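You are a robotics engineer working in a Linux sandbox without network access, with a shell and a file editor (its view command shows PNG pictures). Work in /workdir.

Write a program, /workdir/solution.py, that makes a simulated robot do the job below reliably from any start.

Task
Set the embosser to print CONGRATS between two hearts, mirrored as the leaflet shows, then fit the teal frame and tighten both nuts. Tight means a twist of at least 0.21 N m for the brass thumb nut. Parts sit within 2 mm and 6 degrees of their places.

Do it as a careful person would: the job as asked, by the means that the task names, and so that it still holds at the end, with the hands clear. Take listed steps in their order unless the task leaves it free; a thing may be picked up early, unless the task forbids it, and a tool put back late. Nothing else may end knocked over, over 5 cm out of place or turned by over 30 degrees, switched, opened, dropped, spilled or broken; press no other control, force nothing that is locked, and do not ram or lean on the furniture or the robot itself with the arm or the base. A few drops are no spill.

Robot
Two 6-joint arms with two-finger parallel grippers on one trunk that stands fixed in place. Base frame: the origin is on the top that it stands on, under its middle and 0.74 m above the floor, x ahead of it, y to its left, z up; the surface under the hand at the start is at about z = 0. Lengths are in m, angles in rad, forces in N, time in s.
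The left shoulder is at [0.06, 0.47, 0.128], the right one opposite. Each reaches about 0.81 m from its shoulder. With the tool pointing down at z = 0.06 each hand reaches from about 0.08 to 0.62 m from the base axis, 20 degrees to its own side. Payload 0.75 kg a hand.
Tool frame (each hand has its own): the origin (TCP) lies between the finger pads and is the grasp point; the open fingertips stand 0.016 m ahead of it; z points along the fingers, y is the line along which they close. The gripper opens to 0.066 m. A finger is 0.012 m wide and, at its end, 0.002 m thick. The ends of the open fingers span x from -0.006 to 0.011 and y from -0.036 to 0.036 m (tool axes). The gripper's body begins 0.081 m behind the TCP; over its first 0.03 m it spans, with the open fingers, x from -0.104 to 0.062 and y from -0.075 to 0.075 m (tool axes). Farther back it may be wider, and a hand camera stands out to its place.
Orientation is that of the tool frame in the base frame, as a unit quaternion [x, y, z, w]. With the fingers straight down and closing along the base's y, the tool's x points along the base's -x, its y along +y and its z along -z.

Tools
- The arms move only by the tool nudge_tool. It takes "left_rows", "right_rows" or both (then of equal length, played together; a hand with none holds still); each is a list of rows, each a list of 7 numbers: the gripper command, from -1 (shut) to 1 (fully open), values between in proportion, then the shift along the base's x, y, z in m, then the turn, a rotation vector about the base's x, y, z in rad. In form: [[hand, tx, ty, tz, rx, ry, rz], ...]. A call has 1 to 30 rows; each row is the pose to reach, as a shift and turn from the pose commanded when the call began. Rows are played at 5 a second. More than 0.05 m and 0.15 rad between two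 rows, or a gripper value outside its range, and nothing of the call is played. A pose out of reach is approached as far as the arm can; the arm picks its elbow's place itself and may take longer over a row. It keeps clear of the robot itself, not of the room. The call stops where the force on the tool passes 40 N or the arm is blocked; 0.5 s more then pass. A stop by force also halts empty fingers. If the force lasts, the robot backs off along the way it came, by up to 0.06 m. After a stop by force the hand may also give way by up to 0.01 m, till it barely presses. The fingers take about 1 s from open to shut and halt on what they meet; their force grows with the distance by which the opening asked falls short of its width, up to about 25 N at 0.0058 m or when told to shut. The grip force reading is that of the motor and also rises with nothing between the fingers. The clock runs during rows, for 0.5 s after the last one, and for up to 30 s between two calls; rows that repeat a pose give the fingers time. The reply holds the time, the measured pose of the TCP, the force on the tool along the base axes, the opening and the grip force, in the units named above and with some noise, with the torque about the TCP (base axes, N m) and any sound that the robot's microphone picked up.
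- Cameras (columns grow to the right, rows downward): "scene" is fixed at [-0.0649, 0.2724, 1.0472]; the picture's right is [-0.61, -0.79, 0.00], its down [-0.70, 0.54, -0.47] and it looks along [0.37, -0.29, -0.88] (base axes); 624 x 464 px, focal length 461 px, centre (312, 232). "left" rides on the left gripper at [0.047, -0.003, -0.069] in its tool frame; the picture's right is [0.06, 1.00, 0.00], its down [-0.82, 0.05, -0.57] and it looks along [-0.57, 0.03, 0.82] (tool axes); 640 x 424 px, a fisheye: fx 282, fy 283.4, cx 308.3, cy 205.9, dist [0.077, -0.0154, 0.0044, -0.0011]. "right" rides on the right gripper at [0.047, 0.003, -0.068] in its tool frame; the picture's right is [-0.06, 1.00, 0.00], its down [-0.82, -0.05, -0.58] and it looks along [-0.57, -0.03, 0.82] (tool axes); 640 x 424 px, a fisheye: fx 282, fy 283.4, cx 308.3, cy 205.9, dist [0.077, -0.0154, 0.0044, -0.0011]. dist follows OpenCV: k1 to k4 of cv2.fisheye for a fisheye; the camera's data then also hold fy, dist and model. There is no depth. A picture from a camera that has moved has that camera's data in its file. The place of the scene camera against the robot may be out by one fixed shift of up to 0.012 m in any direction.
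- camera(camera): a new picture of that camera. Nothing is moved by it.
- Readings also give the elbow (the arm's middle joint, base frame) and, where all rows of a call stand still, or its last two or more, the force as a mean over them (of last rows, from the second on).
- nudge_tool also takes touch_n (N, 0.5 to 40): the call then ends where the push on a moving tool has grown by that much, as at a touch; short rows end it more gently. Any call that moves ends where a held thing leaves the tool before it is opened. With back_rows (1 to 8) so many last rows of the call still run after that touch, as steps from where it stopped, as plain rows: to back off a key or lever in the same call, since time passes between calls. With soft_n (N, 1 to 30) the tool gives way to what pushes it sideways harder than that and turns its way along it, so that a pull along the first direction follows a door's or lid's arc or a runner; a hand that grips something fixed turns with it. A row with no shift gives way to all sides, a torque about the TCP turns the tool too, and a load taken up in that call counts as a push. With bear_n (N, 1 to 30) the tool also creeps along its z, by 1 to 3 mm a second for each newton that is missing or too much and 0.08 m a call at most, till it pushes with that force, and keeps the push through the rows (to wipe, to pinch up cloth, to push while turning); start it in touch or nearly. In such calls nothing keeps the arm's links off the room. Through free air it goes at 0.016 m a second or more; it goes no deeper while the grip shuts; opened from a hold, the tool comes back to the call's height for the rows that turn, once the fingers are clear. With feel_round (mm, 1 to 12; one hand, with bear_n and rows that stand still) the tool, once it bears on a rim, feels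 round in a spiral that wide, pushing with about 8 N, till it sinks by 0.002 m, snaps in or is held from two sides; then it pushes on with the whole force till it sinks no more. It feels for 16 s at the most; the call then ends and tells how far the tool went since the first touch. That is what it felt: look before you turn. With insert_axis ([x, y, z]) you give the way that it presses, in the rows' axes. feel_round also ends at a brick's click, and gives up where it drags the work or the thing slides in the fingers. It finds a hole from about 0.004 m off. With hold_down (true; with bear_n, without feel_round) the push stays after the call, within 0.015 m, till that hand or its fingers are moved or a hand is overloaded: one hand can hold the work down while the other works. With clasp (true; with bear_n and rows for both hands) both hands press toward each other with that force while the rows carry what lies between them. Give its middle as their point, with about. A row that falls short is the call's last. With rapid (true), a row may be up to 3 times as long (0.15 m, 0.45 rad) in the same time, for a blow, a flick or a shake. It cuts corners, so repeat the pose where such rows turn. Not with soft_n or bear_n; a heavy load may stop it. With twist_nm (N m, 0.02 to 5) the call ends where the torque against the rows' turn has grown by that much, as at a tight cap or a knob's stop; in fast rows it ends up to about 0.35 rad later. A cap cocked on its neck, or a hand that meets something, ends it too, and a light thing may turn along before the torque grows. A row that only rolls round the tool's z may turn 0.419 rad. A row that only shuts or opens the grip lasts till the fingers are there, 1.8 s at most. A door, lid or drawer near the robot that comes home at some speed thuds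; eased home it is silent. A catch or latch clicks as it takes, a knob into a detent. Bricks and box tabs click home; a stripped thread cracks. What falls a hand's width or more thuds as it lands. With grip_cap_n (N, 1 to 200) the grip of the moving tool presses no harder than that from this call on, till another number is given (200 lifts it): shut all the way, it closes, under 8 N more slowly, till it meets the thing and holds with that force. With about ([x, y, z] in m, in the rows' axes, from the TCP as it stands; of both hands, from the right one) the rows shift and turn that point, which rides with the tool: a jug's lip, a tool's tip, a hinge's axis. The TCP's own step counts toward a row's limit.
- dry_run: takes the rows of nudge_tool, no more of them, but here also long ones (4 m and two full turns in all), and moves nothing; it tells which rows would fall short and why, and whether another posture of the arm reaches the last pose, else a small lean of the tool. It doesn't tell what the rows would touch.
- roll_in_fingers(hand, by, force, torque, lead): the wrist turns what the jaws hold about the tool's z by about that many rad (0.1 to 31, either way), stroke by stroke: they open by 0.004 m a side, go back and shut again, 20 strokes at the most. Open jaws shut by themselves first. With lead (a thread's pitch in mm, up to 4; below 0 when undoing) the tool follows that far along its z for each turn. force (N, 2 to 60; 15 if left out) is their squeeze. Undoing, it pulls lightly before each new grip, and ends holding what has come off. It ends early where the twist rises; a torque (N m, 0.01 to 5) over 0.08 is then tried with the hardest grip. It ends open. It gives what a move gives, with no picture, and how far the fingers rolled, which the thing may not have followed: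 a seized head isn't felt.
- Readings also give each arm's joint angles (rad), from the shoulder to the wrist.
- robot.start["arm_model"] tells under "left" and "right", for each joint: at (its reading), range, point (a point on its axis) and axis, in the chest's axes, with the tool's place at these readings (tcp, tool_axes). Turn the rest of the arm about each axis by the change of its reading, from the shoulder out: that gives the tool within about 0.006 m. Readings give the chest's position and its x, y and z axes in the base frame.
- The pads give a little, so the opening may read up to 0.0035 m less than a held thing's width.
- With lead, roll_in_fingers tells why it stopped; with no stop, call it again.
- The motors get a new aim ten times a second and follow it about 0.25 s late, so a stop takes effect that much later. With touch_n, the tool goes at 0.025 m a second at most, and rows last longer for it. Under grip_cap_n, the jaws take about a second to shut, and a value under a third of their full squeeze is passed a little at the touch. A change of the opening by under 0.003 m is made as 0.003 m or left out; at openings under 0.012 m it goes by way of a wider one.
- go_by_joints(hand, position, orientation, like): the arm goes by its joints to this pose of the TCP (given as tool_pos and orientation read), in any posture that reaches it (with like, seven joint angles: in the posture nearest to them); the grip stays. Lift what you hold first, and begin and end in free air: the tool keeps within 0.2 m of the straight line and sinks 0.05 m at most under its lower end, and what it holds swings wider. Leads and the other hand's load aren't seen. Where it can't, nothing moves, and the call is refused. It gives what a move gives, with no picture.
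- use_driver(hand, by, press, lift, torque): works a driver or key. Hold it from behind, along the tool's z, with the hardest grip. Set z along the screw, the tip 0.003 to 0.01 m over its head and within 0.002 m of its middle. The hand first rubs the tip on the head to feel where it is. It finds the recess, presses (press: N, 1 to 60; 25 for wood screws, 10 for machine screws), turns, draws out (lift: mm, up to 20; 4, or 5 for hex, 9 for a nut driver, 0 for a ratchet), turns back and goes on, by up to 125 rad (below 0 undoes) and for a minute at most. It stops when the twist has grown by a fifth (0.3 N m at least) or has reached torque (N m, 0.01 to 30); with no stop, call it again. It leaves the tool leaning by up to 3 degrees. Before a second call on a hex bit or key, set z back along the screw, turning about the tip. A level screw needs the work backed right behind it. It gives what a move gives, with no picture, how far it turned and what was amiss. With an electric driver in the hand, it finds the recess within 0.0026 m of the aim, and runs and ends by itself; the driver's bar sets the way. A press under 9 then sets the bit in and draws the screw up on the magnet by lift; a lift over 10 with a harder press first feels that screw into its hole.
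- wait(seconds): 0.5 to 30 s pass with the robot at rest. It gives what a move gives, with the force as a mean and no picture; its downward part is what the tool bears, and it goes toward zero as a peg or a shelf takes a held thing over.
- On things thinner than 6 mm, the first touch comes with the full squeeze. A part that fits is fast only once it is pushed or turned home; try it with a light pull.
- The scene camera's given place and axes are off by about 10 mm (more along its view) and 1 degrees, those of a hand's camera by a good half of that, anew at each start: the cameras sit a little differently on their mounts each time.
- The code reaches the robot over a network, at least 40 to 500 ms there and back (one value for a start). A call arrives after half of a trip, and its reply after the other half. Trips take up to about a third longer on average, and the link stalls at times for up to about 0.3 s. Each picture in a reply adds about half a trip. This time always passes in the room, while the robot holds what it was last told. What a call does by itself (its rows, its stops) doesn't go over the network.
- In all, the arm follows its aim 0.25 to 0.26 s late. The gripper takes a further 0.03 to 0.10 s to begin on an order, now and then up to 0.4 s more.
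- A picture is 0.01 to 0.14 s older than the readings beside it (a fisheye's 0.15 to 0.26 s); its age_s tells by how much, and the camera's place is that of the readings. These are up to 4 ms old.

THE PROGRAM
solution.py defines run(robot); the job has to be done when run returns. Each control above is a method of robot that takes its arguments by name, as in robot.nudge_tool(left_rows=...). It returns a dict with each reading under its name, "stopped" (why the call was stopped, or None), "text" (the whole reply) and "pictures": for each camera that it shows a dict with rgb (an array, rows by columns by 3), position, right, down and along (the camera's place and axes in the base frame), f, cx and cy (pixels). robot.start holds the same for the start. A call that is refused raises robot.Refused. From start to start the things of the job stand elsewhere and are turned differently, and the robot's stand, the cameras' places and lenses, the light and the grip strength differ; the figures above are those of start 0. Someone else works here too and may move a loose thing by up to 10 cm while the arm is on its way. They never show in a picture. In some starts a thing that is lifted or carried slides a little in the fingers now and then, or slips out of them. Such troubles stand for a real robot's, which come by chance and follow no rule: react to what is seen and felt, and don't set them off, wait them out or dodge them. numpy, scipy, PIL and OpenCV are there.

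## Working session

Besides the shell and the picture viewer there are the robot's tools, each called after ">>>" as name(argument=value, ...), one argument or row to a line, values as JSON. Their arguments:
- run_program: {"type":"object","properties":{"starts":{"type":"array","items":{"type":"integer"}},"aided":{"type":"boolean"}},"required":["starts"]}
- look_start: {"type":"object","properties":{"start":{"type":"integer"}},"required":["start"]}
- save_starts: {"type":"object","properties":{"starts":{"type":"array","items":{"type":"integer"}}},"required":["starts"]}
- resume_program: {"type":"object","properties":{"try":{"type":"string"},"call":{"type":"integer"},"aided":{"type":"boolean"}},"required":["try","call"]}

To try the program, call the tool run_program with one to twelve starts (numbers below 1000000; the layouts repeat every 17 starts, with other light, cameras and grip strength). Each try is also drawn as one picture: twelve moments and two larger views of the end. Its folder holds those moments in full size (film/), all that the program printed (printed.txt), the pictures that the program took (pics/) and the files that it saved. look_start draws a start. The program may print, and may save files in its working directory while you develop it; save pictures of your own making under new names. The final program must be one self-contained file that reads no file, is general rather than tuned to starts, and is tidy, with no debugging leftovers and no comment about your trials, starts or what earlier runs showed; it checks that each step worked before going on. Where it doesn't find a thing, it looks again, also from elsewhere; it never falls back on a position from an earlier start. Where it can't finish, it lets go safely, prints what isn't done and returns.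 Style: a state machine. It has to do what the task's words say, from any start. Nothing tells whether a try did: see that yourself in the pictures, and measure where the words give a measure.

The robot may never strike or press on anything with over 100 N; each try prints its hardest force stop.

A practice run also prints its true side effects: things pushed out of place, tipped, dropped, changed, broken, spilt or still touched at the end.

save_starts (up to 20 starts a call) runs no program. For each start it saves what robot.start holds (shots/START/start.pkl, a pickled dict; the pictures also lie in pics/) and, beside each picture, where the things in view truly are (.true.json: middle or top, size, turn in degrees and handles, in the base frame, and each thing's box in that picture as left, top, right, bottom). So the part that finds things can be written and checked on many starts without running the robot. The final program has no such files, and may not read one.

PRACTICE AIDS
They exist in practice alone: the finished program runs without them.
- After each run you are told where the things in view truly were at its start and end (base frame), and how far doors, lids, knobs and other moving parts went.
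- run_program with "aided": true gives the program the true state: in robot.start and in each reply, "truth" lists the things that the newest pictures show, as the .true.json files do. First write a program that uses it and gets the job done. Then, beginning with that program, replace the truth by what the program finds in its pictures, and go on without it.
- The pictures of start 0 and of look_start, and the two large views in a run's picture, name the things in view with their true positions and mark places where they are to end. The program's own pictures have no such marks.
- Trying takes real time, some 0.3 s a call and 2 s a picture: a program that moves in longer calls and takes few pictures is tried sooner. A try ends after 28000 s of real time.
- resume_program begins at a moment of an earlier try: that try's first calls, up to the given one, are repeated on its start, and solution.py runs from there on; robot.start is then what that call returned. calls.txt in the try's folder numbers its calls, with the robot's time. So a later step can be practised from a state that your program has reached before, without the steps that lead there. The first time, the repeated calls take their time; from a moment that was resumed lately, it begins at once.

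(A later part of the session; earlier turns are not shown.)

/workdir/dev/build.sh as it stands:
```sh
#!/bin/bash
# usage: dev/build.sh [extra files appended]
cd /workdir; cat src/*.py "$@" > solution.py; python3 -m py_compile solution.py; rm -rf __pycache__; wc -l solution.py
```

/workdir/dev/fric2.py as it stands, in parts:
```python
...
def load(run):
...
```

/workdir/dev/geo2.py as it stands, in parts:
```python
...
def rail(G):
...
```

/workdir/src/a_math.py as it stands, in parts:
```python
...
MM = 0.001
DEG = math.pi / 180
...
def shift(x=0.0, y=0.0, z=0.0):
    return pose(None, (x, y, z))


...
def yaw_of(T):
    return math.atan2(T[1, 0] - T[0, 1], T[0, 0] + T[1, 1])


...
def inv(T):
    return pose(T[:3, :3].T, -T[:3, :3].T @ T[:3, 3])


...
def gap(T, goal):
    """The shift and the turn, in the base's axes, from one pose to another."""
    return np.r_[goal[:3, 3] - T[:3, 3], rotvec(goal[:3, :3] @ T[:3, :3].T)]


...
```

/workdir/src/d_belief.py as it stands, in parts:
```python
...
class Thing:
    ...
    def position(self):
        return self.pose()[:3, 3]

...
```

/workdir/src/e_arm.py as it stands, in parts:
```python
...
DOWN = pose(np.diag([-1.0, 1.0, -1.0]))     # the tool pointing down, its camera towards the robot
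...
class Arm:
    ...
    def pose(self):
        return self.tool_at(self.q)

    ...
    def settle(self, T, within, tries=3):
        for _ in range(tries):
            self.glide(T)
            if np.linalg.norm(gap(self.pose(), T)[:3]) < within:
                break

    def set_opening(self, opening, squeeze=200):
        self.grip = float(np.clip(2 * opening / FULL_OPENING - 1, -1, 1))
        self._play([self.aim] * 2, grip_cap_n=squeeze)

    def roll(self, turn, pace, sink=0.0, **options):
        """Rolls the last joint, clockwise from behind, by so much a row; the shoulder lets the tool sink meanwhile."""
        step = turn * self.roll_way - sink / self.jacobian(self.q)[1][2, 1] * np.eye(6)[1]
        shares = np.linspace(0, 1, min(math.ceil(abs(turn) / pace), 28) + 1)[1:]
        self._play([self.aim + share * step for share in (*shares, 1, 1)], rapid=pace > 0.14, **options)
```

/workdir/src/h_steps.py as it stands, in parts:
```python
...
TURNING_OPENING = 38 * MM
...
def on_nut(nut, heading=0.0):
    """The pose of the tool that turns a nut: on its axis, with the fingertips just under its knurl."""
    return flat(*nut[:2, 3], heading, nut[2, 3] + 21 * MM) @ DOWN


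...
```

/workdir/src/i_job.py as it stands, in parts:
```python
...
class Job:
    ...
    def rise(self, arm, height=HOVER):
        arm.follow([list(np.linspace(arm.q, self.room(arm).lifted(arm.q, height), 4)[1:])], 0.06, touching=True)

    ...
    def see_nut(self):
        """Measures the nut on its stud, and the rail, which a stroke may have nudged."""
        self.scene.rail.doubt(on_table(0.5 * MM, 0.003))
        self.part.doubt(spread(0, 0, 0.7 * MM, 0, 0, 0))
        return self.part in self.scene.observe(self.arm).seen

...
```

```bash
cd /workdir; cat src/h_steps.py src/g_plan.py
```

```text
# ---------------------------------------------------------------- the steps, and how to grip for them

HOVER = 45 * MM
TURNING_OPENING = 38 * MM
THREAD_PITCH = 1 * MM


class Step:
    """One part to be fitted.

    homes: the poses on the rail that count; mouth: how far above its home it begins to engage;
    key points: those that have to be within the slack of their places by then;
    catch: how far into the mouth it is surely engaged; rest: the height to which it then slides by itself.
    """

    def __init__(self, name, kind, homes, mouth, key_points, slack, catch=2.2 * MM, rest=0.0):
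        self.name, self.kind, self.homes = name, kind, homes
        self.mouth, self.key_points, self.slack = mouth, np.array(key_points), slack
        self.catch, self.rest = catch, rest
        self.part, self.done, self.tries = None, False, 0


def list_steps():
    half_turns = [np.eye(4), flat(0, 0, math.pi)]
    steps = [Step(f"tile {index + 1} ({'heart' if letter == '♥' else letter})", letter,
                  [pocket(index) @ turn for turn in half_turns[:1 + (letter in SAME_UPSIDE_DOWN)]],
                  RAIL_TOP - POCKET_FLOOR, mm(*itertools.product((-9, 9), (-14, 14))), 0.5 * MM)
             for index, letter in enumerate(WORD)]
    steps.append(Step("the frame", "frame", [shift(z=RAIL_TOP) @ turn for turn in half_turns],
                      STUD_TOP - RAIL_TOP, mm((-143, 0), (143, 0)), 0.55 * MM))
    for side, x in (("right", STUD_X), ("left", -STUD_X)):
        steps.append(Step(f"the {side} nut", "nut",
                          [flat(x, 0, turn, RAIL_TOP + FRAME_HEIGHT) for turn in np.arange(12) * 30 * DEG],
                          STUD_TOP - RAIL_TOP - FRAME_HEIGHT, mm((0, 0)), 0.5 * MM, 3 * MM, 6 * MM))
    return steps


class Jaws:
    """How a kind of part is gripped: its width, the openings to come with, where the pads go, and from which sides."""

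    def __init__(self, width, openings, height, offset, turns):
        self.width, self.openings = width * MM, mm(*openings)
        self.height, self.offset, self.turns = height * MM, offset * MM, np.array(turns) * DEG

    def holds(self, leans):
        """The poses of the tool in the part's axes, each with its lean about the line that the fingers close on."""
        for lean, turn in itertools.product(leans, self.turns):
            yield flat(0, 0, turn, self.height + abs(lean) * 6 * MM) @ pose(rot(Y_AXIS * lean)) @ \
                shift(self.offset, 0, 12 * MM) @ DOWN, lean


TILE_JAWS = Jaws(18.5, (38, 32, 27), 15, 2.5, (0, 90, 180, 270))
JAWS = {"frame": Jaws(44, (58, 52), 6.5, 2.5, (0, 180)), "nut": Jaws(28, (46, 40, 35), 10, 0, range(0, 360, 20))}


class Grip:
    def __init__(self, arm, q, hold, opening, direct, cost):
        self.arm, self.q, self.hold, self.opening, self.direct, self.cost = arm, q, hold, opening, direct, cost


def strain(q):
    """A cost for a nearly straight elbow, and for a wrist that is rolled nearly to its stop."""
    return 12 * max(0.85 - q[2], 0) + 3 * max(abs(q[5]) - 2.8, 0)


def best_home(scene, step, arm, hold):
    """The cost of fitting a part that is held so, and the home to take it to; None if the arm cannot.
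    The camera should look along the rail: over its empty pockets, or from its end."""
    options = []
    for home in step.homes:
        q = arm.solve(scene.rail.pose() @ home @ hold)
        heading = yaw_of(home @ hold @ DOWN)
        if q is not None and (step.kind == "nut" or abs(math.sin(heading)) < 0.3):
            wanted = math.pi if step.kind == "nut" and home[0, 3] > 0 else 0
            options.append((strain(q) + abs(wrap(heading - wanted)), home))
    return min(options, key=lambda option: option[0], default=None)


def plan_grip(scene, step, T, but, leans=(0, 12, -12, 23, -23, 34, -34), shun=()):
    """The best grip on a part that stands at T. A direct one takes it home; any other takes it to a better place."""
    jaws, best = JAWS.get(step.kind, TILE_JAWS), None
    for arm in scene.arms:
        room = Room(scene, arm, but, alone=True)
        for hold, lean in jaws.holds(np.array(leans) * DEG):
            if best and best.cost < 12 + 8 * abs(lean) and lean:
                break
            q = arm.solve(T @ hold, roll_slack=0.13)
            if q is None:
                continue
            finish = best_home(scene, step, arm, hold) if not lean else None
            cost = strain(q) + 8 * abs(lean) + (finish[0] if finish else 12)
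            cost += 0.15 * abs(q[5] - arm.q[5]) + sum(
                15 for tool in shun if np.linalg.norm(gap(tool, arm.tool_at(q)) * [1, 1, 1, 0.02, 0.02, 0.02]) < 0.008)
            if best and cost > best.cost:
                continue
            way = [arm.tool_at(joints) for joints in np.linspace(q, room.lifted(q, HOVER), 4)]
            for rank, opening in enumerate(jaws.openings):
                clearance = room.clearance(way, opening)
                total = cost + 0.6 * rank + 0.5 * max(7 - clearance / MM, 0) + 4 * max(2.5 - clearance / MM, 0)
                if clearance > 0 and (best is None or total < best.cost):
                    best = Grip(arm, q, hold, opening, finish is not None, total)
    return best


def plan_relay(scene, step, arm, part):
    """A free place on the table where the arm can set the part down, and from which a direct grip takes it home."""
    room, hold = Room(scene, arm, [part]), inv(part.local)
    opening = JAWS.get(step.kind, TILE_JAWS).openings[1]
    spots = np.array([(x, y, 0.005) for x in np.arange(0.14, 0.5, 0.015) for y in np.arange(-0.35, 0.12, 0.015)])
    spots = spots[np.linalg.norm((spots - arm.shoulder)[:, :2], axis=1) < 0.66]
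    costs = np.linalg.norm(spots - part.position(), axis=1) + 10 * np.maximum(0.05 - room.distances(spots), 0)
    for other in scene.arms:
        costs += 4 * np.maximum(np.linalg.norm((spots - other.shoulder)[:, :2], axis=1) - 0.55, 0)
    found = []
    for spot in spots[np.argsort(costs)[:240:3]]:
        for turn in np.array([0, 45, -45, 90, -90, 135, -135, 180]) * DEG:
            T = flat(*spot[:2], yaw_of(part.pose()) + turn)
            q = arm.solve(T @ hold)
            if q is None or strain(q) > 2 or room.clearance([T @ hold, shift(z=HOVER) @ T @ hold], opening) < 8 * MM:
                continue
            grip = plan_grip(scene, step, T, [part], leans=(0,))
            if grip and grip.direct:
                found.append((grip.cost + strain(q) + 0.2 * abs(turn), T))
                if found[-1][0] < 2 or len(found) > 12:
                    return min(found, key=lambda entry: entry[0])[1]
    return min(found, key=lambda entry: entry[0])[1] if found else None


def on_nut(nut, heading=0.0):
    """The pose of the tool that turns a nut: on its axis, with the fingertips just under its knurl."""
    return flat(*nut[:2, 3], heading, nut[2, 3] + 21 * MM) @ DOWN


def plan_strokes(scene, arm, nut):
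    """The joints at which the strokes on a nut begin, and how far each may turn; None if the arm cannot.
    The camera should begin by looking along the rail."""
    room, q = Room(scene, arm, [nut]), arm.solve(on_nut(nut.pose()), roll_slack=1)
    if q is None:
        return None
    rolls = np.arange(-2.9, 2.95, 0.1)
    starts = [np.r_[q[:5], roll * arm.roll_way[5]] for roll in rolls]
    tools = [arm.tool_at(joints) for joints in starts]
    clear = [room.clearance([T, shift(z=0.02) @ T], TURNING_OPENING) > 4 * MM for T in tools]
    outward = unit(nut.position() - scene.rail.position())
    for count in (30, 20, 12, 6):
        options = [first for first in range(len(rolls) - count) if all(clear[first:first + count + 1])]
        if options:
            return starts[max(options, key=lambda first: tools[first][:3, 0] @ outward)], count * 0.1
    return None


# ---------------------------------------------------------------- keeping clear

PAGE = pose(rot(X_AXIS * (math.pi / 2 - PAGE_LEAN + 0.05)))
SOLID = {
    "rail": [(np.eye(4), mm(-162, -28, 0), mm(162, 28, 20))] +
            [(np.eye(4), mm(x - 4, -4, 0), mm(x + 4, 4, 42)) for x in (-143, 143)],
    "frame": [(np.eye(4), mm(-160, -22, 0), mm(160, 22, 10))],
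    "nut": [(flat(0, 0, turn), mm(-13, -8, 0), mm(13, 8, 18)) for turn in np.arange(4) * math.pi / 4],
    # with the leaflet go the wall behind it and the leaflets of the next workplaces
    "leaflet": [(PAGE, mm(a, -30, -150), mm(b, 315, 0)) for a, b in ((-213, 213), (420, 950), (-950, -420))] +
               [(np.eye(4), mm(-1200, 185, 0), mm(1200, 500, 900))],
}
TILE_SOLID = [(np.eye(4), mm(-8.8, -9.5, 0), mm(8.8, 9.5, 26)), (np.eye(4), *TILE_BOXES[1])]
HAND_SOLID = [(np.eye(4), mm(-104, -75, -260), mm(62, 75, -81)), (np.eye(4), mm(-25, -60, -81), mm(62, 60, -40)),
              (np.eye(4), mm(-21, -45, -40), mm(19, 45, 16))]


def hand_points(opening):
    """Points on the skin of the fingers, the camera and the gripper's body, in the tool frame."""
    points = [np.linspace(hull, np.roll(hull, 1, 0), 7).reshape(-1, 3) for hull in finger_hulls(opening)]
    for xs, ys, zs in (((35, 62), (-15, 15), (-55,)), ((-35, 0, 35), range(-75, 76, 25), (-81, -115)),
                       ((-104, -70, 62), (-35, 0, 35), (-81, -115)), ((-50, 50), (-50, 50), (-160, -210))):
        points.append(mm(*itertools.product(xs, ys, zs)))
    return np.vstack(points)


def leaning(towards, angle):
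    """The turn that leans a downward tool so that it points that far towards a level direction."""
    return pose(rot(np.cross(unit([*towards[:2], 0]), UP) * angle))


class Room:
    """The boxes that a hand, and what it holds, has to keep clear of. Alone: the other hand will be out of the way."""

    def __init__(self, scene, arm, but=(), alone=False):
        boxes = [(np.eye(4), mm(-48, -48, 0), mm(48, 48, 95)), (np.eye(4), mm(-45, -30, 0), mm(25, 45, 600))]
        for other in scene.arms:
            for turn in (0, math.pi / 4):
                base = flat(*other.shoulder[:2], turn)
                boxes += [(base, mm(-95, -40, 0), mm(95, 40, 20)), (base, mm(-40, -95, 0), mm(40, 95, 20)),
                          (base, mm(-45, -45, 0), mm(45, 45, 200))]
            if other is not arm and not alone:
                boxes += moved_boxes(HAND_SOLID, other.pose())
        held = [thing for thing in scene.things() if thing.carrier is arm]
        for thing in scene.things():
            if thing not in held and thing not in but:
                boxes += moved_boxes(SOLID.get(thing.kind, TILE_SOLID), thing.pose())
        boxes += scene.clutter
        self.arm = arm
        self.back = np.array([inv(B) for B, _, _ in boxes])
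        self.middle = np.array([(lo + hi) / 2 for _, lo, hi in boxes])
        self.half = np.array([(hi - lo) / 2 for _, lo, hi in boxes])
        self.load = np.zeros((0, 3))
        for thing in held:
            for box in moved_boxes(SOLID.get(thing.kind, TILE_SOLID), thing.local):
                ends = corners(box)
                self.load = np.vstack([self.load, *np.linspace(ends[:4], ends[4:], 40 if thing is scene.frame else 2)])

    def distances(self, points):
        local = np.einsum("bij,nj->bni", self.back[:, :3, :3], points) + self.back[:, None, :3, 3]
        beyond = np.abs(local - self.middle[:, None]) - self.half[:, None]
        return (np.linalg.norm(np.maximum(beyond, 0), axis=2) + np.minimum(beyond.max(2), 0)).min(0)

    def clearance(self, poses, opening, floor=-0.02):
        """The least distance of the hand and its load from the boxes, and from a level floor."""
        skin = np.vstack([hand_points(opening), self.load])
        return min(min(self.distances(points).min(), points[:, 2].min() - floor)
                   for points in (apply(T, skin) for T in poses))

    def lifted(self, q, rise, pull=0.0):
        """The joints with the tool raised, and drawn towards the shoulder; at full stretch the shoulder alone lifts."""
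        T = self.arm.tool_at(q)
        way = (T[:3, 3] - self.arm.shoulder) * (1, 1, 0)
        pull = min(pull, max(np.linalg.norm(way) - 0.2, 0))
        raised = self.arm.solve(shift(*(rise * UP - pull * unit(way))) @ T, q, 0.2)
        if raised is None:
            turn = np.array([0, rise / np.linalg.norm(way), 0, 0, 0, 0])
            raised = max(q + turn, q - turn, key=lambda joints: self.arm.tool_at(joints)[2, 3])
        return raised

    def route(self, goal, opening):
        """Legs from where the arm is to the goal: the lowest way that stays well clear."""
        arm, best = self.arm, None
        ends = [arm.tool_at(q) for q in (arm.q, goal)]
        enough = min(0.012, self.clearance(ends, opening, LETTER_TOP) - 0.001)
        lowest = min(T[2, 3] for T in ends)
        for level, pull in itertools.product(lowest + np.array([0, 0.02, 0.045, 0.08, 0.13, 0.2]), (0, 0.07, 0.15)):
            up, over = [self.lifted(q, max(level - T[2, 3], 0), pull) for q, T in zip((arm.q, goal), ends)]
            stations = [arm.q, up, over, goal]
            path = [q for a, b in zip(stations, stations[1:])
                    for q in np.linspace(a, b, 2 + int(np.abs(b - a) @ [25, 25, 20, 10, 10, 5]))[1:]]
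            clearance = self.clearance([arm.tool_at(q) for q in path], opening, LETTER_TOP)
            if best is None or clearance > best[0] + 0.002:
                best = clearance, stations
            if clearance >= enough:
                break
        stations = best[1]
        return [list(np.linspace(a, b, 5)[1:]) for a, b in zip(stations, stations[1:]) if np.abs(b - a).max() > 1e-4]

    def vantage(self, target, distance, yaws):
        """Joints at which the camera sees the target above the fingertips, as nearly from above as can be."""
        arm = self.arm
        sight = unit([-math.sin(12 * DEG), 0, math.cos(12 * DEG)])
        for farther, lean, yaw in itertools.product((1, 1.2, 1.45), np.arange(0, 41, 10) * DEG, yaws):
            T = leaning(target - arm.shoulder, lean) @ flat(0, 0, yaw) @ DOWN @ pose(rot(Y_AXIS * 8 * DEG))
            T[:3, 3] = target - T[:3, :3] @ (arm.camera.local[:3, 3] + sight * distance * farther)
            q = arm.solve(T)
            if q is not None and np.linalg.norm((T[:3, 3] - arm.shoulder)[:2]) > 0.16 and \
                    self.clearance([T], FULL_OPENING) > 0.025:
                return q
        return None
```

```bash
cd /workdir; cat src/f_scene.py src/c_parts.py
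```

```text
# ---------------------------------------------------------------- finding things

TABLE = np.array([[0.0, -0.7], [0.66, 0.32]])       # the part of the top that is searched
SLIDE = spread(*mm(0.5, 0.2, 2), 0.004, 0.008, 0.004)       # how a thing may move between the fingers


def corners(box):
    B, lo, hi = box
    return apply(B, list(itertools.product(*zip(lo, hi))))


class View:
    """A picture of a hand camera, with that hand's fingers masked out."""

    def __init__(self, arm, rgb):
        self.arm, self.photo = arm, Photo(rgb, arm.lens)
        hulls = [apply(arm.pose(), hull) for hull in finger_hulls(arm.opening)]
        self.fingers = self.silhouette(hulls, 2)
        self.photo.clear &= ~self.fingers
        self.seen, self.attempts = set(), {}

    def misses(self, thing):
        """Whether the thing should have shown clearly, and did not."""
        fit = self.attempts.get(thing)
        return thing not in self.seen and fit is not None and len(fit.error) > 80 and fit.share < 0.4

    def eye(self):
        return self.arm.camera.position()

    def pixels(self, points):
        return self.arm.lens.project(apply(inv(self.arm.camera.pose()), points))

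    def silhouette(self, hulls, margin):
        mask = np.zeros(self.arm.lens.shape, np.uint8)
        for hull in hulls:
            dense = np.linspace(hull[:, None], hull[None], 8).reshape(-1, 3)
            cv2.fillConvexPoly(mask, cv2.convexHull(np.round(self.pixels(dense)).astype(np.int32)), 1)
        return cv2.dilate(mask, np.ones((2 * margin + 1,) * 2, np.uint8)) > 0

    def sharpness(self, points):
        """Pixels to the millimetre on a level surface, along its foreshortened way."""
        way = self.eye() - points
        return self.arm.lens.f[0] * MM * way[..., 2] / np.sum(way ** 2, -1)

    def on_level(self, rays, z):
        rays = rays @ self.arm.camera.pose()[:3, :3].T
        eye = self.eye()
        return eye + rays * ((z - eye[2]) / np.minimum(rays[..., 2:], -0.05))

    def blobs(self, channel, threshold, skip=None):
        """For each patch of colour: the rays of its core, and whether all of it is in sight."""
        value = cv2.GaussianBlur(self.photo.channels[channel], (0, 0), 0.8)
        clear = self.photo.clear if skip is None else self.photo.clear & ~skip
        inner = cv2.erode(clear.astype(np.uint8), np.ones((3, 3), np.uint8), borderValue=0) > 0
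        count, labels, stats, _ = cv2.connectedComponentsWithStats(((value > threshold) & clear).astype(np.uint8))
        for label in np.flatnonzero(stats[1:, 4] > 25) + 1:
            u, v, w, h = stats[label, :4]
            window = np.s_[v:v + h, u:u + w]
            core = labels[window] == label
            core &= value[window] > 0.45 * np.percentile(value[window][core], 90)
            yield self.arm.lens.grid[window][core], bool(inner[window][core].all())

    def sweep(self, outline, low, high, yaws, cell):
        """The poses on the table, between two corners, at which the outline best agrees with the picture."""
        rows = outline.rows[outline.rows[:, 6:8].any(1)]
        pad = math.ceil(np.linalg.norm(rows[:, :2], axis=1).max() / cell) + 1
        nx, ny = np.ceil(np.subtract(high, low) / cell).astype(int)
        grid = (np.moveaxis(np.mgrid[-pad:nx + pad, -pad:ny + pad, :1], 0, -1)[:, :, 0]) * cell + np.r_[low, 0]
        heights, slopes = rows[:, 2].round(2), {}
        for z in np.unique(heights):
            uv = self.pixels(grid + z * UP)
            slope = np.array(np.gradient(cv2.GaussianBlur(self.photo.sample("light", uv), (0, 0), 0.7)))
            slopes[z] = slope / (np.hypot(*slope) + 0.03) * self.photo.shows(uv)
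        found = []
        for yaw in yaws:
            R, score = rot(UP * yaw), np.zeros((nx, ny), np.float32)
            for row, z in zip(rows, heights):
                i, j = np.round((R @ row[:3])[:2] / cell).astype(int) + pad
                rising, part = unit((R @ row[6:9])[:2]), slopes[z][:, i:i + nx, j:j + ny]
                score += rising[0] * part[0] + rising[1] * part[1]
            i, j = np.unravel_index(score.argmax(), score.shape)
            found.append((score[i, j], flat(low[0] + i * cell, low[1] + j * cell, yaw)))
        return [T for _, T in sorted(found, key=lambda entry: -entry[0])]


def extent(points):
    """Middle, short side, long side and the long side's direction of the rectangle round some points."""
    middle, sides, angle = cv2.minAreaRect((points[:, :2] / MM).astype(np.float32))
    return mm(*middle), min(sides) * MM, max(sides) * MM, (angle + 90 * (sides[1] > sides[0])) * DEG


def across_the_table(T):
    """The same pose of a symmetric bar, with its x axis to the robot's right."""
    return T if T[1, 0] < 0 else T @ flat(0, 0, math.pi)


class Scene:
    """The things on the table, as the hand cameras have seen them."""

    YAWS = np.arange(48) * 7.5 * DEG

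    def __init__(self, robot):
        self.belief = Belief()
        self.arms = [Arm(robot, side, self.belief) for side in ("right", "left")]
        self.glyphs = {letter: Glyph(letter) for letter in STROKES}
        self.templates = np.array([[standard(glyph.drawn(1.15 * Glyph.PATCH @ rot(UP * yaw) + glyph.middle))
                                    for yaw in self.YAWS] for glyph in self.glyphs.values()])
        self.nut_outline = nut_outline()
        self.rail = self.frame = self.leaflet = None
        self.parts = []                     # tiles and nuts
        self.clutter = []                   # boxes round other things that may stand tall
        for arm in self.arms:
            self.measure_mount(arm, robot.start["pictures"][arm.side]["rgb"])

    def things(self):
        return [thing for thing in (self.rail, self.frame, self.leaflet, *self.parts) if thing]

    def loose(self):
        return [part for part in self.parts if part.carrier is None]

    def forget(self, thing):
        """The thing is not where it was believed to be."""
        if thing in self.parts:
            self.parts.remove(thing)
        thing.put(flat(*thing.position()[:2], yaw_of(thing.pose())), on_table(0.01, 0.05))

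    def pin_frame(self, home):
        """On its studs the frame has next to no play, and the countersinks of its holes show."""
        self.frame.put(self.rail.pose() @ home, spread(*mm(0.3, 0.3, 0.1), 0.001, 0.0005, 0.002), self.rail)
        self.frame.outline = frame_outline(4.5 * MM)

    # -- following known things

    def measure_mount(self, arm, rgb):
        fingers = Thing(self.belief, "fingers", finger_outline(arm.opening), np.eye(4), anyhow(0.2 * MM, 0.002), arm)
        T, H = self.belief.expect(fingers, arm.camera)
        fit = fit_outline(Photo(rgb, arm.lens), fingers.outline, T, H @ self.belief.cov @ H.T, starts=500)
        if fit and fit.share > 0.5:
            self.belief.absorb(fingers, arm.camera, fit)

    def blockers(self, view, T, but=None):
        """The boxes of other things that may hide something at T, in its axes."""
        if but is not None and but.carrier is view.arm:
            return []
        near = [thing for thing in self.things() if thing is not but and
                (thing not in self.parts or but not in self.parts or
                 np.linalg.norm(thing.position() - T[:3, 3]) < 0.12)]
        return moved_boxes([box for thing in near if thing is not self.rail for box in thing.boxes()], inv(T))

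    def fit(self, view, thing, extra=0.0, starts=40):
        T, H = self.belief.expect(thing, view.arm.camera)
        cov = 2 * H @ self.belief.cov @ H.T + anyhow(0.15 * MM, 0.001) + extra
        return fit_outline(view.photo, thing.outline, T, cov, self.blockers(view, thing.pose(), thing), starts=starts)

    def track(self, view, thing, stray=0.0, share=0.55, count=30):
        """Measures a thing near where it is believed to be, from where it may have strayed; gives the fit, if any."""
        fit = view.attempts[thing] = self.fit(view, thing, stray, 80)
        if not fit or fit.share < share or fit.count < count:
            return None
        T, H = self.belief.expect(thing, view.arm.camera)
        surprise = pose_to_step(inv(T) @ fit.T)
        if surprise @ np.linalg.solve(H @ self.belief.cov @ H.T + anyhow(0.15 * MM, 0.003), surprise) > 25:
            thing.doubt(stray)
        self.belief.absorb(thing, view.arm.camera, fit)
        view.seen.add(thing)
        return fit

    def observe(self, arm):
        """Takes a picture and brings everything that it shows up to date."""
        view = View(arm, arm.snap())
        for thing in self.things():
            if thing.carrier in self.arms:
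                thing.doubt(SLIDE / 40)
                if not self.track(view, thing, SLIDE, share=0.62):
                    self.track(view, thing, 4 * SLIDE + anyhow(1.5 * MM, 0.05), share=0.62)
            elif thing in (self.rail, self.frame):
                self.track(view, thing, 0.0 if thing.carrier else on_table(2 * MM, 0.01))
            elif thing.carrier and view.sharpness(thing.position()) > 1:
                thing.doubt(on_table(0.05 * MM, 0.002))
                self.track(view, thing, on_table(0.5 * MM, 0.02), share=0.62, count=20)
        if self.rail:
            self.find_parts(view)
        return view

    def _best_of(self, view, thing, guesses, cov, share, count):
        """Puts the thing at the guess that fits best, if any fits well."""
        before, fits = thing.pose(), []
        for guess in guesses:
            thing.put(guess, cov)
            fits.append((self.fit(view, thing, starts=300), guess))
        fits = [(fit, guess) for fit, guess in fits if fit and fit.share > share and fit.count > count]
        if not fits:
            thing.put(before, cov)
            return False
        fit, guess = max(fits, key=lambda entry: entry[0].count * entry[0].share)
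        thing.put(guess, 4 * cov)
        self.belief.absorb(thing, view.arm.camera, fit)
        self.track(view, thing)
        return True

    # -- finding the large things

    def find_frame(self, view):
        guesses = []
        for rays, whole in view.blobs("teal", 0.3):
            middle, width, length, yaw = extent(view.on_level(rays, FRAME_HEIGHT))
            if 0.03 < width < 0.085 and 0.22 < length < 0.42:
                slack = 0 if whole else max(0.32 - length, 0) / 2
                guesses += [across_the_table(flat(*middle, yaw) @ shift(x)) for x in {-slack, 0, slack}]
        frame = self.frame or Thing(self.belief, "frame", frame_outline(), np.eye(4), np.eye(6))
        if self._best_of(view, frame, guesses, on_table(0.02, 0.06), 0.65, 80):
            self.frame = frame
            return True
        return False

    def find_rail(self, view):
        rail = self.rail or Thing(self.belief, "rail", rail_outline(), np.eye(4), np.eye(6))
        best = view.sweep(rail.outline, (0.1, -0.5), (0.58, 0.2), np.arange(-120, -59, 2) * DEG, 2 * MM)[0]
        guesses = [best @ shift(k * POCKET_PITCH) for k in (-1, 0, 1)]
        if self._best_of(view, rail, guesses, on_table(3 * MM, 0.02), 0.65, 100):
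            self.rail = rail
            return True
        return False

    def find_leaflet(self, view):
        leaflet = self.leaflet or Thing(self.belief, "leaflet", leaflet_outline(), np.eye(4), np.eye(6))
        behind = max(self.rail.position()[0], self.frame.position()[0]) + 0.025
        best = view.sweep(leaflet.outline, (behind, -0.45), (behind + 0.15, 0.15), np.arange(-102, -77, 2) * DEG, 4 * MM)
        if self._best_of(view, leaflet, best[:1], spread(*mm(8, 4, 1), 0.03, 0.002, 0.02), 0.6, 45):
            self.leaflet = leaflet

    # -- finding tiles and nuts

    def _try_pose(self, view, outline, T, turn_sigma):
        """Fits a part that stands at about T; gives the fit and the pose that it finds."""
        camera = view.arm.camera.pose()
        reach = np.linalg.norm(T[:3, 3] - camera[:3, 3])
        cov = spread(*np.array([0.008, 0.008, 0.005]) * (reach + 0.08), 0.006, 0.006, turn_sigma)
        near = [box for thing in self.parts if 0.015 < np.linalg.norm(thing.position() - T[:3, 3]) < 0.07
                for box in thing.boxes()]
        fit = fit_outline(view.photo, outline, inv(camera) @ T, cov, moved_boxes(near, inv(T)), starts=12)
        return fit, fit and camera @ fit.T

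    def _read_tile(self, view, points, z):
        middle = points.mean(0)
        scores = self.templates @ standard(view.photo.sample("red", view.pixels(middle + 1.15 * Glyph.PATCH)))
        best = None
        for index in np.argsort(-scores.max(1))[:3]:
            if scores[index].max() < max(0.55, scores.max() - 0.1):
                break
            glyph = list(self.glyphs.values())[index]
            guess = flat(*middle[:2], self.YAWS[scores[index].argmax()], z) @ shift(*-glyph.middle)
            fit, T = self._try_pose(view, glyph.outline, guess, 0.12)
            if fit and glyph.letter == "O":
                fit, T = max((self._try_pose(view, glyph.outline, guess @ flat(0, 0, turn * DEG), 0.15)
                              for turn in range(0, 180, 22)), key=lambda entry: entry[0].count if entry[0] else 0)
            if fit and fit.share_of(BODY) > 0.3:
                likeness = glyph.likeness(view.photo, fit.T)
                if likeness > 0.75 and (best is None or likeness > best[0]):
                    best = likeness, glyph.letter, glyph.outline, fit, T
        return best

    def _read_nut(self, view, points, z):
        middle = extent(points)[0]
        fit, T = self._try_pose(view, self.nut_outline, flat(*middle, 0, z), 0.001)
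        if not fit or fit.share_of(BODY) < 0.6:
            return None
        angles = np.arange(12) * 30 * DEG
        rings = mm(1.5, 8)[:, None, None] * np.stack([np.cos(angles), np.sin(angles), 0 * angles], 1) + NUT_HEIGHT * UP
        uv = view.arm.lens.project(apply(fit.T, rings))
        bore, face = np.median(view.photo.sample("brass", uv) + view.photo.sample("light", uv), 1)
        return (fit.share, "nut", self.nut_outline, fit, T) if face - bore > 0.15 else None

    def _supports(self, view, ray, height):
        """The heights at which a part that is seen along this ray may stand."""
        heights = [0.0]
        for thing, top, half in ((self.rail, RAIL_TOP, mm(165, 32)), (self.frame, FRAME_HEIGHT, mm(163, 26))):
            if thing and thing.carrier not in self.arms:
                z = thing.position()[2] + top
                if np.all(np.abs(apply(inv(thing.pose()), view.on_level(ray, z + height))[:2]) < half):
                    heights += [z, POCKET_FLOOR] if thing is self.rail else [z]
        return heights

    def _in_plain_sight(self, view, points, but=None):
        boxes = [box for thing in self.things() if thing is not but for box in thing.boxes()] + self.clutter
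        return view.photo.shows(view.pixels(points)) & ~hidden(points, view.eye(), boxes, 2 * MM)

    def find_parts(self, view):
        """Updates the loose tiles and nuts from a picture: new ones, moved ones and ones that have gone."""
        skip = view.silhouette([corners(box) for thing in self.things() if thing.carrier or thing is self.leaflet
                                for box in thing.boxes() if thing is not self.frame or thing.carrier is view.arm], 2)
        unseen = self.loose()
        for channel, threshold, height, (least, most), read in (("red", 0.16, 25.3 * MM, mm(7, 26), self._read_tile),
                                                               ("yellow or glare", 0.42, 12 * MM, mm(20, 48), self._read_nut)):
            for rays, whole in view.blobs(channel, threshold, skip):
                sightings = []
                for z in self._supports(view, rays.mean(0), height):
                    points = view.on_level(rays, z + height)
                    _, width, length, _ = extent(points)
                    sharpness = view.sharpness(points.mean(0))
                    if whole and least < width and length < most and sharpness > 0.6:
                        sightings.append(read(view, points, z))
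                sightings = [sighting for sighting in sightings if sighting]
                if sightings:
                    part = self._note(view, *max(sightings, key=lambda entry: entry[0] + entry[3].share))
                    unseen = [other for other in unseen if other is not part]
        for part in unseen:
            rim = corners((part.pose(), mm(-14, -14, 18), mm(14, 14, 27)))
            if view.sharpness(part.position()) > max(0.8, 0.7 * part.quality) and \
                    self._in_plain_sight(view, rim, part).all():
                self.parts.remove(part)

    def _note(self, view, score, kind, outline, fit, T):
        quality = score * view.sharpness(T[:3, 3])
        known = [part for part in self.loose() if np.linalg.norm((part.position() - T[:3, 3])[:2]) < 0.014]
        part = known[0] if known else Thing(self.belief, kind, outline, T, np.eye(6))
        if not known:
            self.parts.append(part)
        period = 1e-3 if kind == "nut" else math.pi if kind in SAME_UPSIDE_DOWN else 2 * math.pi
        turn = yaw_of(inv(part.pose()) @ T)
        part.local = part.local @ flat(0, 0, round(turn / period) * period)
        step = pose_to_step(inv(part.pose()) @ T)
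        same = known and part.kind == kind and abs(step[5]) < 0.25
        if same and np.linalg.norm(step[:3]) < 2 * MM + 2 * MM / min(quality, part.quality):
            part.doubt(on_table(0.3 * MM, 0.02))
        elif quality > min(0.85 * part.quality, 1.2) or same:
            part.kind, part.outline, part.quality = kind, outline, 0.0
            z = T[2, 3] if T[2, 3] > 5 * MM else 0.0
            part.put(flat(*T[:2, 3], yaw_of(T), z), on_table(0.01, 0.2) + spread(0, 0, z / 10, 0, 0, 0))
        else:
            return part
        view.seen.add(part)
        part.quality = max(part.quality, quality)
        self.belief.absorb(part, view.arm.camera, fit)
        return part

    def find_clutter(self, view):
        skip = view.silhouette([corners(box) for box in self.leaflet.boxes()], 4) if self.leaflet else None
        for rays, _ in view.blobs("yellow", 0.33, skip):
            points = view.on_level(rays, 0.03)
            points = points[(view.eye()[2] - 0.03 > 0.65 * np.linalg.norm(points - view.eye(), axis=1)) &
                            np.all((points[:, :2] > TABLE[0]) & (points[:, :2] < TABLE[1]), 1)]
            if len(points) > 50:
                middle, width, length, yaw = extent(points)
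                if width > 0.04 and length > 0.06:
                    self.clutter.append((flat(*middle, yaw), np.array([-length / 2, -width / 2, 0]),
                                         np.array([length / 2, width / 2, 0.115])))


# ---------------------------------------------------------------- the shapes of the parts

WORD = "♥CONGRATS♥"                     # mirrored: it runs from the robot's right to its left
RAIL_TOP, POCKET_FLOOR, POCKET_PITCH = 20 * MM, 13.6 * MM, 20.97 * MM
STUD_X, STUD_TOP = 143 * MM, 42 * MM
FRAME_HEIGHT, NUT_HEIGHT = 10 * MM, 18 * MM
LETTER_FOOT, LETTER_TOP = 23.9 * MM, 26 * MM
PAGE_LEAN = 34 * DEG
BODY, GLYPH, BORE = 1, 2, 3             # tags of outline points


def mm(*values):
    return np.array(values, float) * MM


TILE_BOXES = [(mm(-8.8, -9.5, 0), mm(8.8, 9.5, 23.1)), (mm(-8.8, -13.7, 0), mm(8.8, 13.7, 5.6))]


def pocket(index):
    return shift((4.5 - index) * POCKET_PITCH, 0, POCKET_FLOOR)


def rail_outline():
    rail = Outline([(mm(-162, -28, 0), mm(162, 28, 13))] + [(mm(x - 3, -3, 20), mm(x + 3, 3, 41)) for x in (-143, 143)])
    for s in (-1, 1):
        for a, b, out in (((-161.6, s * 27.5), (161.6, s * 27.5), s * Y_AXIS),
                          ((s * 161.6, -27.5), (s * 161.6, 27.5), s * X_AXIS)):
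            rail.line(mm(*a, 20), mm(*b, 20), 5 * MM, -out, tag=BODY)
        for index in range(len(WORD)):
            x = pocket(index)[0, 3] / MM
            rail.line(mm(x - 9.8, s * 14.45, 20), mm(x + 9.8, s * 14.45, 20), 5 * MM, s * Y_AXIS, -s * Y_AXIS)
            rail.line(mm(x + s * 9.8, -14.45, 20), mm(x + s * 9.8, 14.45, 20), 5 * MM, s * X_AXIS,
                      0.15 * UP - s * X_AXIS)
        rail.circle((s * STUD_X, 0, STUD_TOP), 2.15 * MM, 8, 0)
    return rail


def frame_outline(bore=3.3 * MM):
    frame = Outline([(mm(-160, -22, 1.5), mm(160, -10.6, 10)), (mm(-160, 10.6, 1.5), mm(160, 22, 10)),
                     (mm(-160, -22, 1.5), mm(-106, 22, 10)), (mm(106, -22, 1.5), mm(160, 22, 10))])
    for s in (-1, 1):
        for a, b, out, pitch in (((-160, s * 21.9), (160, s * 21.9), s * Y_AXIS, 7),
                               ((s * 160, -21.9), (s * 160, 21.9), s * X_AXIS, 4),
                               ((-106, s * 10.55), (106, s * 10.55), -s * Y_AXIS, 7),
                               ((s * 106, -10.55), (s * 106, 10.55), -s * X_AXIS, 4)):
            frame.line(mm(*a, 10), mm(*b, 10), pitch * MM, -out, -out, "teal", BODY)
            frame.line(mm(*a, 10), mm(*b, 10), pitch * MM, -out, out - 0.1 * UP, "light", BODY)
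        frame.circle((s * STUD_X, 0, FRAME_HEIGHT), bore, 10, 1, tag=BORE)
    return frame


def nut_outline():
    nut = Outline([(mm(-9.5, -9.5, 7.5), mm(9.5, 9.5, 17.5))])
    angles = np.arange(48) * 7.5 * DEG
    out = np.stack([np.cos(angles), np.sin(angles), 0 * angles], 1)
    along = np.cross(UP, out)
    nut.add(13.85 * MM * out + 17.7 * MM * UP, along, -out, 0.15 * UP - out, "brass", BODY)
    nut.add(13.3 * MM * out + NUT_HEIGHT * UP, along, 0, out - 0.15 * UP)
    nut.add(13.9 * MM * out + 7.1 * MM * UP, along, -out, out - 0.1 * UP, "brass", BODY)
    nut.circle(17.7 * MM * UP, 3.6 * MM, 10, 0, tag=BORE)
    return nut


def leaflet_outline():
    page = pose(rot(X_AXIS * (math.pi / 2 - PAGE_LEAN)))
    sheet = Outline([(mm(-210, 0, -2), mm(210, 320, 0))])
    sheet.line(mm(-210, 2, 0), mm(210, 2, 0), 8 * MM, Y_AXIS, tag=BODY)
    for s in (-1, 1):
        sheet.line(mm(s * 210, 2, 0), mm(s * 210, 200, 0), 8 * MM, -s * X_AXIS)
    return Outline().joined(sheet, page)


def finger_outline(opening):
    edges = (((-0.5, 0.1, 14), (-21, 5.8, -42.4), -X_AXIS, 2.5), ((1.5, 0, 15.7), (10, 0, 15.8), UP, 1.4),
             ((8.5, 5.5, -29.3), (10.7, 6.7, -40.8), -X_AXIS, 2), ((11.7, 6.8, -43.5), (18.2, 7.4, -50.3), -X_AXIS, 1.6),
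             ((19.1, 7.7, -55.6), (12.1, 7.2, -55.9), UP, 1.4), ((9.5, 1.8, 16.6), (18.6, 21.8, -28.9), X_AXIS, 2.1))
    fingers = Outline()
    for s in (-1, 1):
        for a, b, rising, pitch in edges:
            a, b = [(mm(*end) + opening / 2 * Y_AXIS) * (1, s, 1) for end in (a, b)]
            fingers.line(a, b, pitch * MM, rising, trim=0)
    return fingers


def finger_hulls(opening):
    """Corner points of convex pieces that cover the fingers, in the tool frame."""
    pieces = (((-0.5, 0, 16), (10, 2, 16), (19, 22, -29), (-21, 6, -42)),
              ((19, 22, -29), (28, 35, -50), (28, 8, -50), (21, 6, -37), (-21, 6, -42), (-23, 7, -58), (25, 9, -65)))
    return [(mm(*piece) + opening / 2 * Y_AXIS) * (1, s, 1) for piece in pieces for s in (-1, 1)]


def arc(x, y, a, b, first, last):
    angles = np.linspace(first, last, 40) * DEG
    return list(zip(x + a * np.cos(angles), y + b * np.sin(angles)))


def bowl(width, bottom):
    return [(-4, -6), (-4, 6)] + arc(0.8, (6 + bottom) / 2, width, (6 - bottom) / 2, 90, -90) + [(-4, bottom)]


HEART = arc(3.55, 2.77, 3.55, 3.55, -46, 172) + arc(-3.55, 2.77, 3.55, 3.55, 8, 226) + [(0, -5.7)]
STROKES = {                             # middle lines in mm, as the letters print
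    "♥": [],
    "A": [[(-5, -6), (0, 5.9), (5, -6)], [(-3.5, -2.6), (3.5, -2.6)]],
    "C": [arc(0.4, 0, 5.2, 6, 45, 315)],
    "E": [[(4, 6), (-4, 6), (-4, -6), (4, -6)], [(-4, 0), (3, 0)]],
    "G": [arc(0, 0, 4.9, 5.9, 52, 348) + [(0.8, -1.25)]],
    "N": [[(-4.5, -6), (-4.5, 6), (4.5, -6), (4.5, 6)]],
    "O": [arc(0, 0, 5, 6, 0, 360)],
    "P": [bowl(3.4, -0.8)],
    "R": [bowl(3.2, -0.4), [(0, -0.4), (4.5, -6)]],
    "S": [arc(0, 3, 4.2, 3, 30, 270) + arc(0, -3, 4.2, 3, 90, -150)],
    "T": [[(-4.9, 6), (4.9, 6)], [(0, 6), (0, -5.9)]],
}
SAME_UPSIDE_DOWN = "NOS"


class Glyph:
    """The raised, mirrored letter of a tile: as a drawing, and as an outline together with the tile's body."""

    SIZE, CELL = 240, 0.1 * MM
    PATCH = np.stack([*np.meshgrid(*[np.linspace(-9.3, 9.3, 32) * MM] * 2), np.zeros((32, 32))], -1)

    def __init__(self, letter):
        self.letter = letter
        ink = np.zeros((self.SIZE, self.SIZE), np.uint8)

        def cells(points):
            return np.round((mm(*points) * (-1, 1) / self.CELL + self.SIZE / 2) * 16).astype(np.int32)

        cv2.polylines(ink, [cells(stroke) for stroke in STROKES[letter]], False, 1, 22, shift=4)
        if letter == "♥":
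            cv2.fillPoly(ink, [cells(HEART)], 1, shift=4)
        self.ink = ink.astype(np.float32)
        self.soft = cv2.GaussianBlur(self.ink, (0, 0), 8)
        self.middle = np.r_[(np.argwhere(ink).mean(0)[::-1] - self.SIZE / 2) * self.CELL, 0]
        self.outline = self._body()
        rise = np.gradient(cv2.GaussianBlur(self.ink, (0, 0), 3))
        for contour in cv2.findContours(ink, cv2.RETR_LIST, cv2.CHAIN_APPROX_NONE)[0]:
            for z, every, facing in ((LETTER_TOP, 11, (1, 1, 0.15)), (LETTER_FOOT, 26, (-1, -1, 0))):
                u, v = contour[::every, 0].T
                inward = unit(np.stack([rise[1][v, u], rise[0][v, u], 0.0 * u], 1))
                points = np.stack([u - self.SIZE / 2, v - self.SIZE / 2, 0 * u], 1) * self.CELL + z * UP
                self.outline.add(points, np.cross(UP, inward), inward, (inward + UP) * facing, "red", GLYPH)

    @staticmethod
    def _body():
        body = Outline(TILE_BOXES)
        (x, y, top), (_, foot, rim) = TILE_BOXES[0][1], TILE_BOXES[1][1]
        for s in (-1, 1):
            edges = [((-x, s * y, top), (x, s * y, top)), ((s * x, -y, top), (s * x, y, top)),
                     ((-x, s * foot, rim), (x, s * foot, rim)), ((-x, s * foot, 0), (x, s * foot, 0)),
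                     ((s * x, -foot, 0), (s * x, foot, 0))]
            edges += [((s * x, t * y, rim), (s * x, t * y, top)) for t in (-1, 1)]
            for a, b in edges:
                body.line(a, b, 2.2 * MM, tag=BODY)
        return body

    def drawn(self, points):
        cells = (points[..., :2] / self.CELL + self.SIZE / 2).astype(np.float32)
        return cv2.remap(self.soft, cells[..., 0], cells[..., 1], cv2.INTER_LINEAR)

    def likeness(self, photo, T):
        """Correlation between the picture and this letter on a tile with the pose T in the camera."""
        points = self.PATCH + LETTER_TOP * UP
        ray = points - inv(T)[:3, 3]
        ray /= np.maximum(-ray[..., 2:], 1e-3)
        drawing = np.max([self.drawn(points + ray * depth) for depth in mm(0, 1.1, 2.2)], 0)
        return float(standard(drawing) @ standard(photo.sample("red", photo.lens.project(apply(T, points)))))


def standard(patch):
    return unit(patch.ravel() - patch.mean())
```

```bash
cd /workdir; cat > /tmp/l.py <<'E'
import pickle,sys
L=pickle.load(open(sys.argv[1]+'/log.pkl','rb'))
import collections
for i,(n,k,r) in enumerate(L):
    t=r.get('text','')
    if n=='nudge_tool' and ('sound' in t.lower() or 'crack' in t.lower() or 'heard' in t.lower()): print(i,t[-300:])
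print(L[5][2]['text'])
print(L[5][2].keys())
E
python3 /tmp/l.py runs/016_start0 | head -60; cat runs/016_start0/printed.txt; ls runs/016_start0
```

```text
clock: 1057.0
left_tool_pos: [0.3009, 0.467, 0.2575]
left_orientation: [0.007, 1.0, 0.003, 0.023]
left_wrist_force: [0.1, -0.4, -0.4]
left_mean force: [-0.34, 0.08, 0.2]
left_torque: [0.0, -0.02, -0.03]
left_opening: 0.04
left_gripper_force: 0.1
left_joint angles: [0.017, -0.415, 0.0, 1.883, -0.007, 1.628, 0.002]
left_elbow: [-0.0059, 0.4708, 0.4271]
right_tool_pos: [0.3125, -0.2702, 0.0514]
right_orientation: [-0.476, 0.879, 0.015, 0.001]
right_wrist_force: [-3.5, -4.3, 8.4]
right_mean force: [-4.63, -4.72, 7.14]
right_torque: [0.15, 0.03, 0.26]
right_opening: 0.0269
right_gripper_force: 25.0
right_joint angles: [0.651, 0.056, 0.0, 2.131, 0.035, 0.949, -0.361]
right_elbow: [0.1199, -0.424, 0.424]
right joints allow a turn about the tool's z of: [3.316, -2.618]
chest position: [0.0001, 0.0, 0.1282]
chest axes: [[1.0, 0.0, 0.0001], [0.0, 1.0, -0.0001], [-0.0001, 0.0001, 1.0]]
dict_keys(['stopped', 'text', 'clock', 'left_tool_pos', 'left_orientation', 'left_wrist_force', 'left_mean force', 'left_torque', 'left_opening', 'left_gripper_force', 'left_joint angles', 'left_elbow', 'right_tool_pos', 'right_orientation', 'right_wrist_force', 'right_mean force', 'right_torque', 'right_opening', 'right_gripper_force', 'right_joint angles', 'right_elbow', "right joints allow a turn about the tool's z of", 'chest position', 'chest axes', 'truth', 'pictures'])
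0 0 0.05 ['2(0.26 -0.4 21.7)', '1(0.41 1.2 21.5)', '0(0.45 -0.2 21.3)', '0(0.43 -0.0 21.4)'] undo ['0(-0.33 0.2 21.4)'] [ 315.7 -132.7    0.3]
0 3.5 0.05 ['-13(0.28 -0.4 17.3)', '-32(0.33 0.1 17.3)', '-32(0.46 0.8 17.5)', '-32(0.41 0.7 17.5)'] undo ['-32(-0.17 0.5 20.8)'] [ 316.4 -132.5    0.3]
3 3.5 0.05 ['-32(0.32 2.5 17.6)', '-32(0.34 4.3 17.7)', '-32(0.46 3.6 17.5)', '-32(0.32 3.7 17.6)'] undo ['-32(-0.2 0.7 20.6)'] [ 315.1 -132.7    0.2]
-2.5 3.5 0.05 ['-35(0.21 -1.4 17.5)', '-36(0.23 -2.6 17.6)', '-40(0.31 -1.7 17.2)', '-48(0.41 -3.2 17.4)'] undo ['-47(-0.33 1.0 20.6)'] [ 318.3 -130.9    0.3]
0 -4 0.05 ['-48(0.33 0.0 24.3)', '-48(0.46 0.6 25.0)', '-48(0.34 1.5 24.3)', '-48(0.48 0.4 25.1)'] undo ['-47(-0.28 1.5 21.6)'] [ 320.8 -130.3    0.3]
0 3.5 0.2 ['-48(0.39 0.4 17.5)', '-51(0.5 -0.8 17.1)', '-52(0.39 -0.5 17.1)', '-52(0.21 0.6 17.8)'] undo ['-52(-0.43 0.5 20.7)'] [ 324.9 -128.2    0.3]
0 3.5 0.02 ['-57(0.3 -0.3 17.1)', '-65(0.32 0.2 17.2)', '-65(0.4 0.6 17.4)', '-65(0.44 -0.6 17.4)'] undo ['-65(-0.16 -0.0 20.0)'] [ 325.1 -128.1    0.3]
errors [array([-0.2,  0. , -0.3, -2.2,  1.3, -2.8]), array([-1. ,  2.5, -4.4,  0.2,  4.3, -0.4])] clock 1431.2
calls.txt
ck
film
film.png
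log.pkl
pics
printed.txt
solution.py
trace.txt
```

```bash
cd /workdir; grep -c roll_in runs/*/calls.txt | grep -v ':0'; cat > dev/x5.py <<'E'
RESUME=("/workdir/runs/014_start0", 457)
def tr(job):
    t=[x for x in job.robot.now if 'nut' in x['name'] and x['centre'][2]>.02]+[x for x in job.robot.now if 'rail' in x['name']]
    return t[0]['yaw']-t[1]['yaw']-89
def experiment(job):
    arm,part,scene=job.arm,job.part,job.scene; start=arm.q.copy()
    def stroke(turn,pace,dx,dz,**o):
        goal=on_nut(part.pose(),yaw_of(arm.pose()@DOWN))@shift(-dx*MM,0,dz*MM)
        if np.abs(gap(arm.pose(),goal)[:3]).max()>.8*MM: arm.settle(goal,.9*MM)
        at=(inv(arm.pose())@part.pose())[:3,3]*1e3
        arm.set_opening(0); q0=arm.q[5]
        try: arm.roll(turn,pace,**o); st=''
        except Interrupted as e: st=str(e)[30:50]
        t=arm.twist; dq=abs(arm.q[5]-q0)/DEG
        arm.set_opening(TURNING_OPENING); arm.roll((start-arm.q)@arm.roll_way,.42); job.see_nut()
        return f"{tr(job):.0f}({t}{st} dq{dq:.0f} {at[0]:.1f} {at[2]:.1f})"
    for tw in (.15,.2,.25,.3,.35,.4,.45):
        print(tw,[stroke(.55,.03,0,3,twist_nm=tw) for k in range(3)],job.scene.rail.position()*1e3)
    job.rise(arm)
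E
dev/build.sh dev/rec.py dev/x5.py
```

```text
runs/010_start0/calls.txt:16
runs/010_start2/calls.txt:16
runs/010_start5/calls.txt:16
1943 solution.py
```

>>> resume_program(
  try="014_start0",
  call=457,
  aided=true,
)

```text
start 0: the program ran to its end; ended at 1337 s after 140 calls; force stops 0; side effects: none; picture: runs/017_start0/film.png
truly, at the start (base frame, m): embosser rail middle [0.312, -0.127, 0.021], turned -89.0 degrees; heart tile middle [0.224, -0.059, 0.013], turned 88.0 degrees; letter c tile middle [0.252, 0.169, 0.013], turned -141.0 degrees; letter o tile middle [0.213, -0.189, 0.013], turned -85.0 degrees; letter n tile middle [0.226, 0.067, 0.013], turned 113.0 degrees; letter g tile middle [0.25, 0.225, 0.013], turned -159.0 degrees; letter r tile middle [0.17, -0.336, 0.013], turned -38.0 degrees; letter a tile middle [0.094, -0.205, 0.013], turned -20.0 degrees; letter t tile middle [0.166, -0.389, 0.013], turned -26.0 degrees; letter s tile middle [0.145, -0.136, 0.013], turned -135.0 degrees; heart tile middle [0.103, 0.011, 0.013], turned -133.0 degrees; clamp frame middle [0.4, -0.142, 0.005], turned -88.0 degrees; brass thumb nut middle [0.292, 0.106, 0.009], turned -1.0 degrees; brass thumb nut middle [0.277, -0.343, 0.009], turned -9.0 degrees; paper crimper leaflet middle [0.539, 0.475, 0.133], turned -90.0 degrees; hand wheel middle [0.403, 0.475, 0.014], turned 90.0 degrees
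truly, at the end (base frame, m): embosser rail middle [0.315, -0.128, 0.021], turned -88.0 degrees; heart tile middle [0.318, -0.222, 0.027], turned -88.0 degrees; letter c tile middle [0.317, -0.201, 0.027], turned -88.0 degrees; letter o tile middle [0.317, -0.18, 0.027], turned -88.0 degrees; letter n tile middle [0.316, -0.159, 0.027], turned 92.0 degrees; letter g tile middle [0.315, -0.138, 0.027], turned -88.0 degrees; letter r tile middle [0.314, -0.117, 0.027], turned -88.0 degrees; letter a tile middle [0.313, -0.096, 0.027], turned -88.0 degrees; letter t tile middle [0.313, -0.075, 0.027], turned -87.0 degrees; letter s tile middle [0.312, -0.054, 0.027], turned 92.0 degrees; heart tile middle [0.312, -0.033, 0.027], turned -88.0 degrees; clamp frame middle [0.315, -0.127, 0.025], turned 92.0 degrees; brass thumb nut middle [0.32, -0.27, 0.039], turned -32.0 degrees; brass thumb nut middle [0.277, -0.343, 0.009], turned -9.0 degrees; letter p tile middle [0.343, -0.35, 0.013], turned -97.0 degrees; letter e tile middle [0.188, -0.265, 0.013], turned -86.0 degrees
0.15 ['12(-0.1 the torque grew by  dq6 -0.5 18.7)', '9(-0.14 the torque grew by  dq10 1.5 19.0)', '4(-0.13: the torque grew by dq16 1.6 18.9)'] [ 315.9 -132.6    0.3]
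0.2 ['4(-0.14: the torque grew by dq17 -0.3 19.2)', '3(0.02: the torque grew by dq17 0.3 18.8)', '-12(0.32 dq31 -0.4 17.1)'] [ 316.3 -132.7    0.3]
0.25 ['-29(-0.05: the torque grew by dq20 -0.2 17.3)', '-29(-0.07: the torque grew by dq20 0.3 17.3)', '-28(0.25 dq32 1.8 17.6)'] [ 316.4 -132.8    0.3]
0.3 ['-28(-0.14: the torque grew by dq21 -0.2 18.7)', '-28(0.22 dq32 0.5 19.3)', '-29(0.29 dq31 0.9 18.8)'] [ 317.2 -132.8    0.3]
0.35 ['-29(0.23 dq31 -0.5 17.5)', '-31(0.32 dq31 -0.6 17.3)', '-33(0.26 dq31 -0.7 17.2)'] [ 317.  -132.8    0.3]
0.4 ['-33(0.31 dq31 0.2 18.1)', '-33(0.45 dq31 -0.1 17.4)', '-33(0.26 dq31 0.1 17.5)'] [ 317.1 -132.8    0.3]
0.45 ['-33(0.44 dq31 0.5 17.7)', '-33(0.47 dq30 0.3 18.4)', '-33(0.37 dq31 0.4 18.2)'] [ 317.3 -132.9    0.3]
errors [array([-0.2,  0. , -0.3, -2.2,  1.3, -2.8]), array([-1. ,  2.5, -4.4,  0.2,  4.3, -0.4])] clock 1336.9
```

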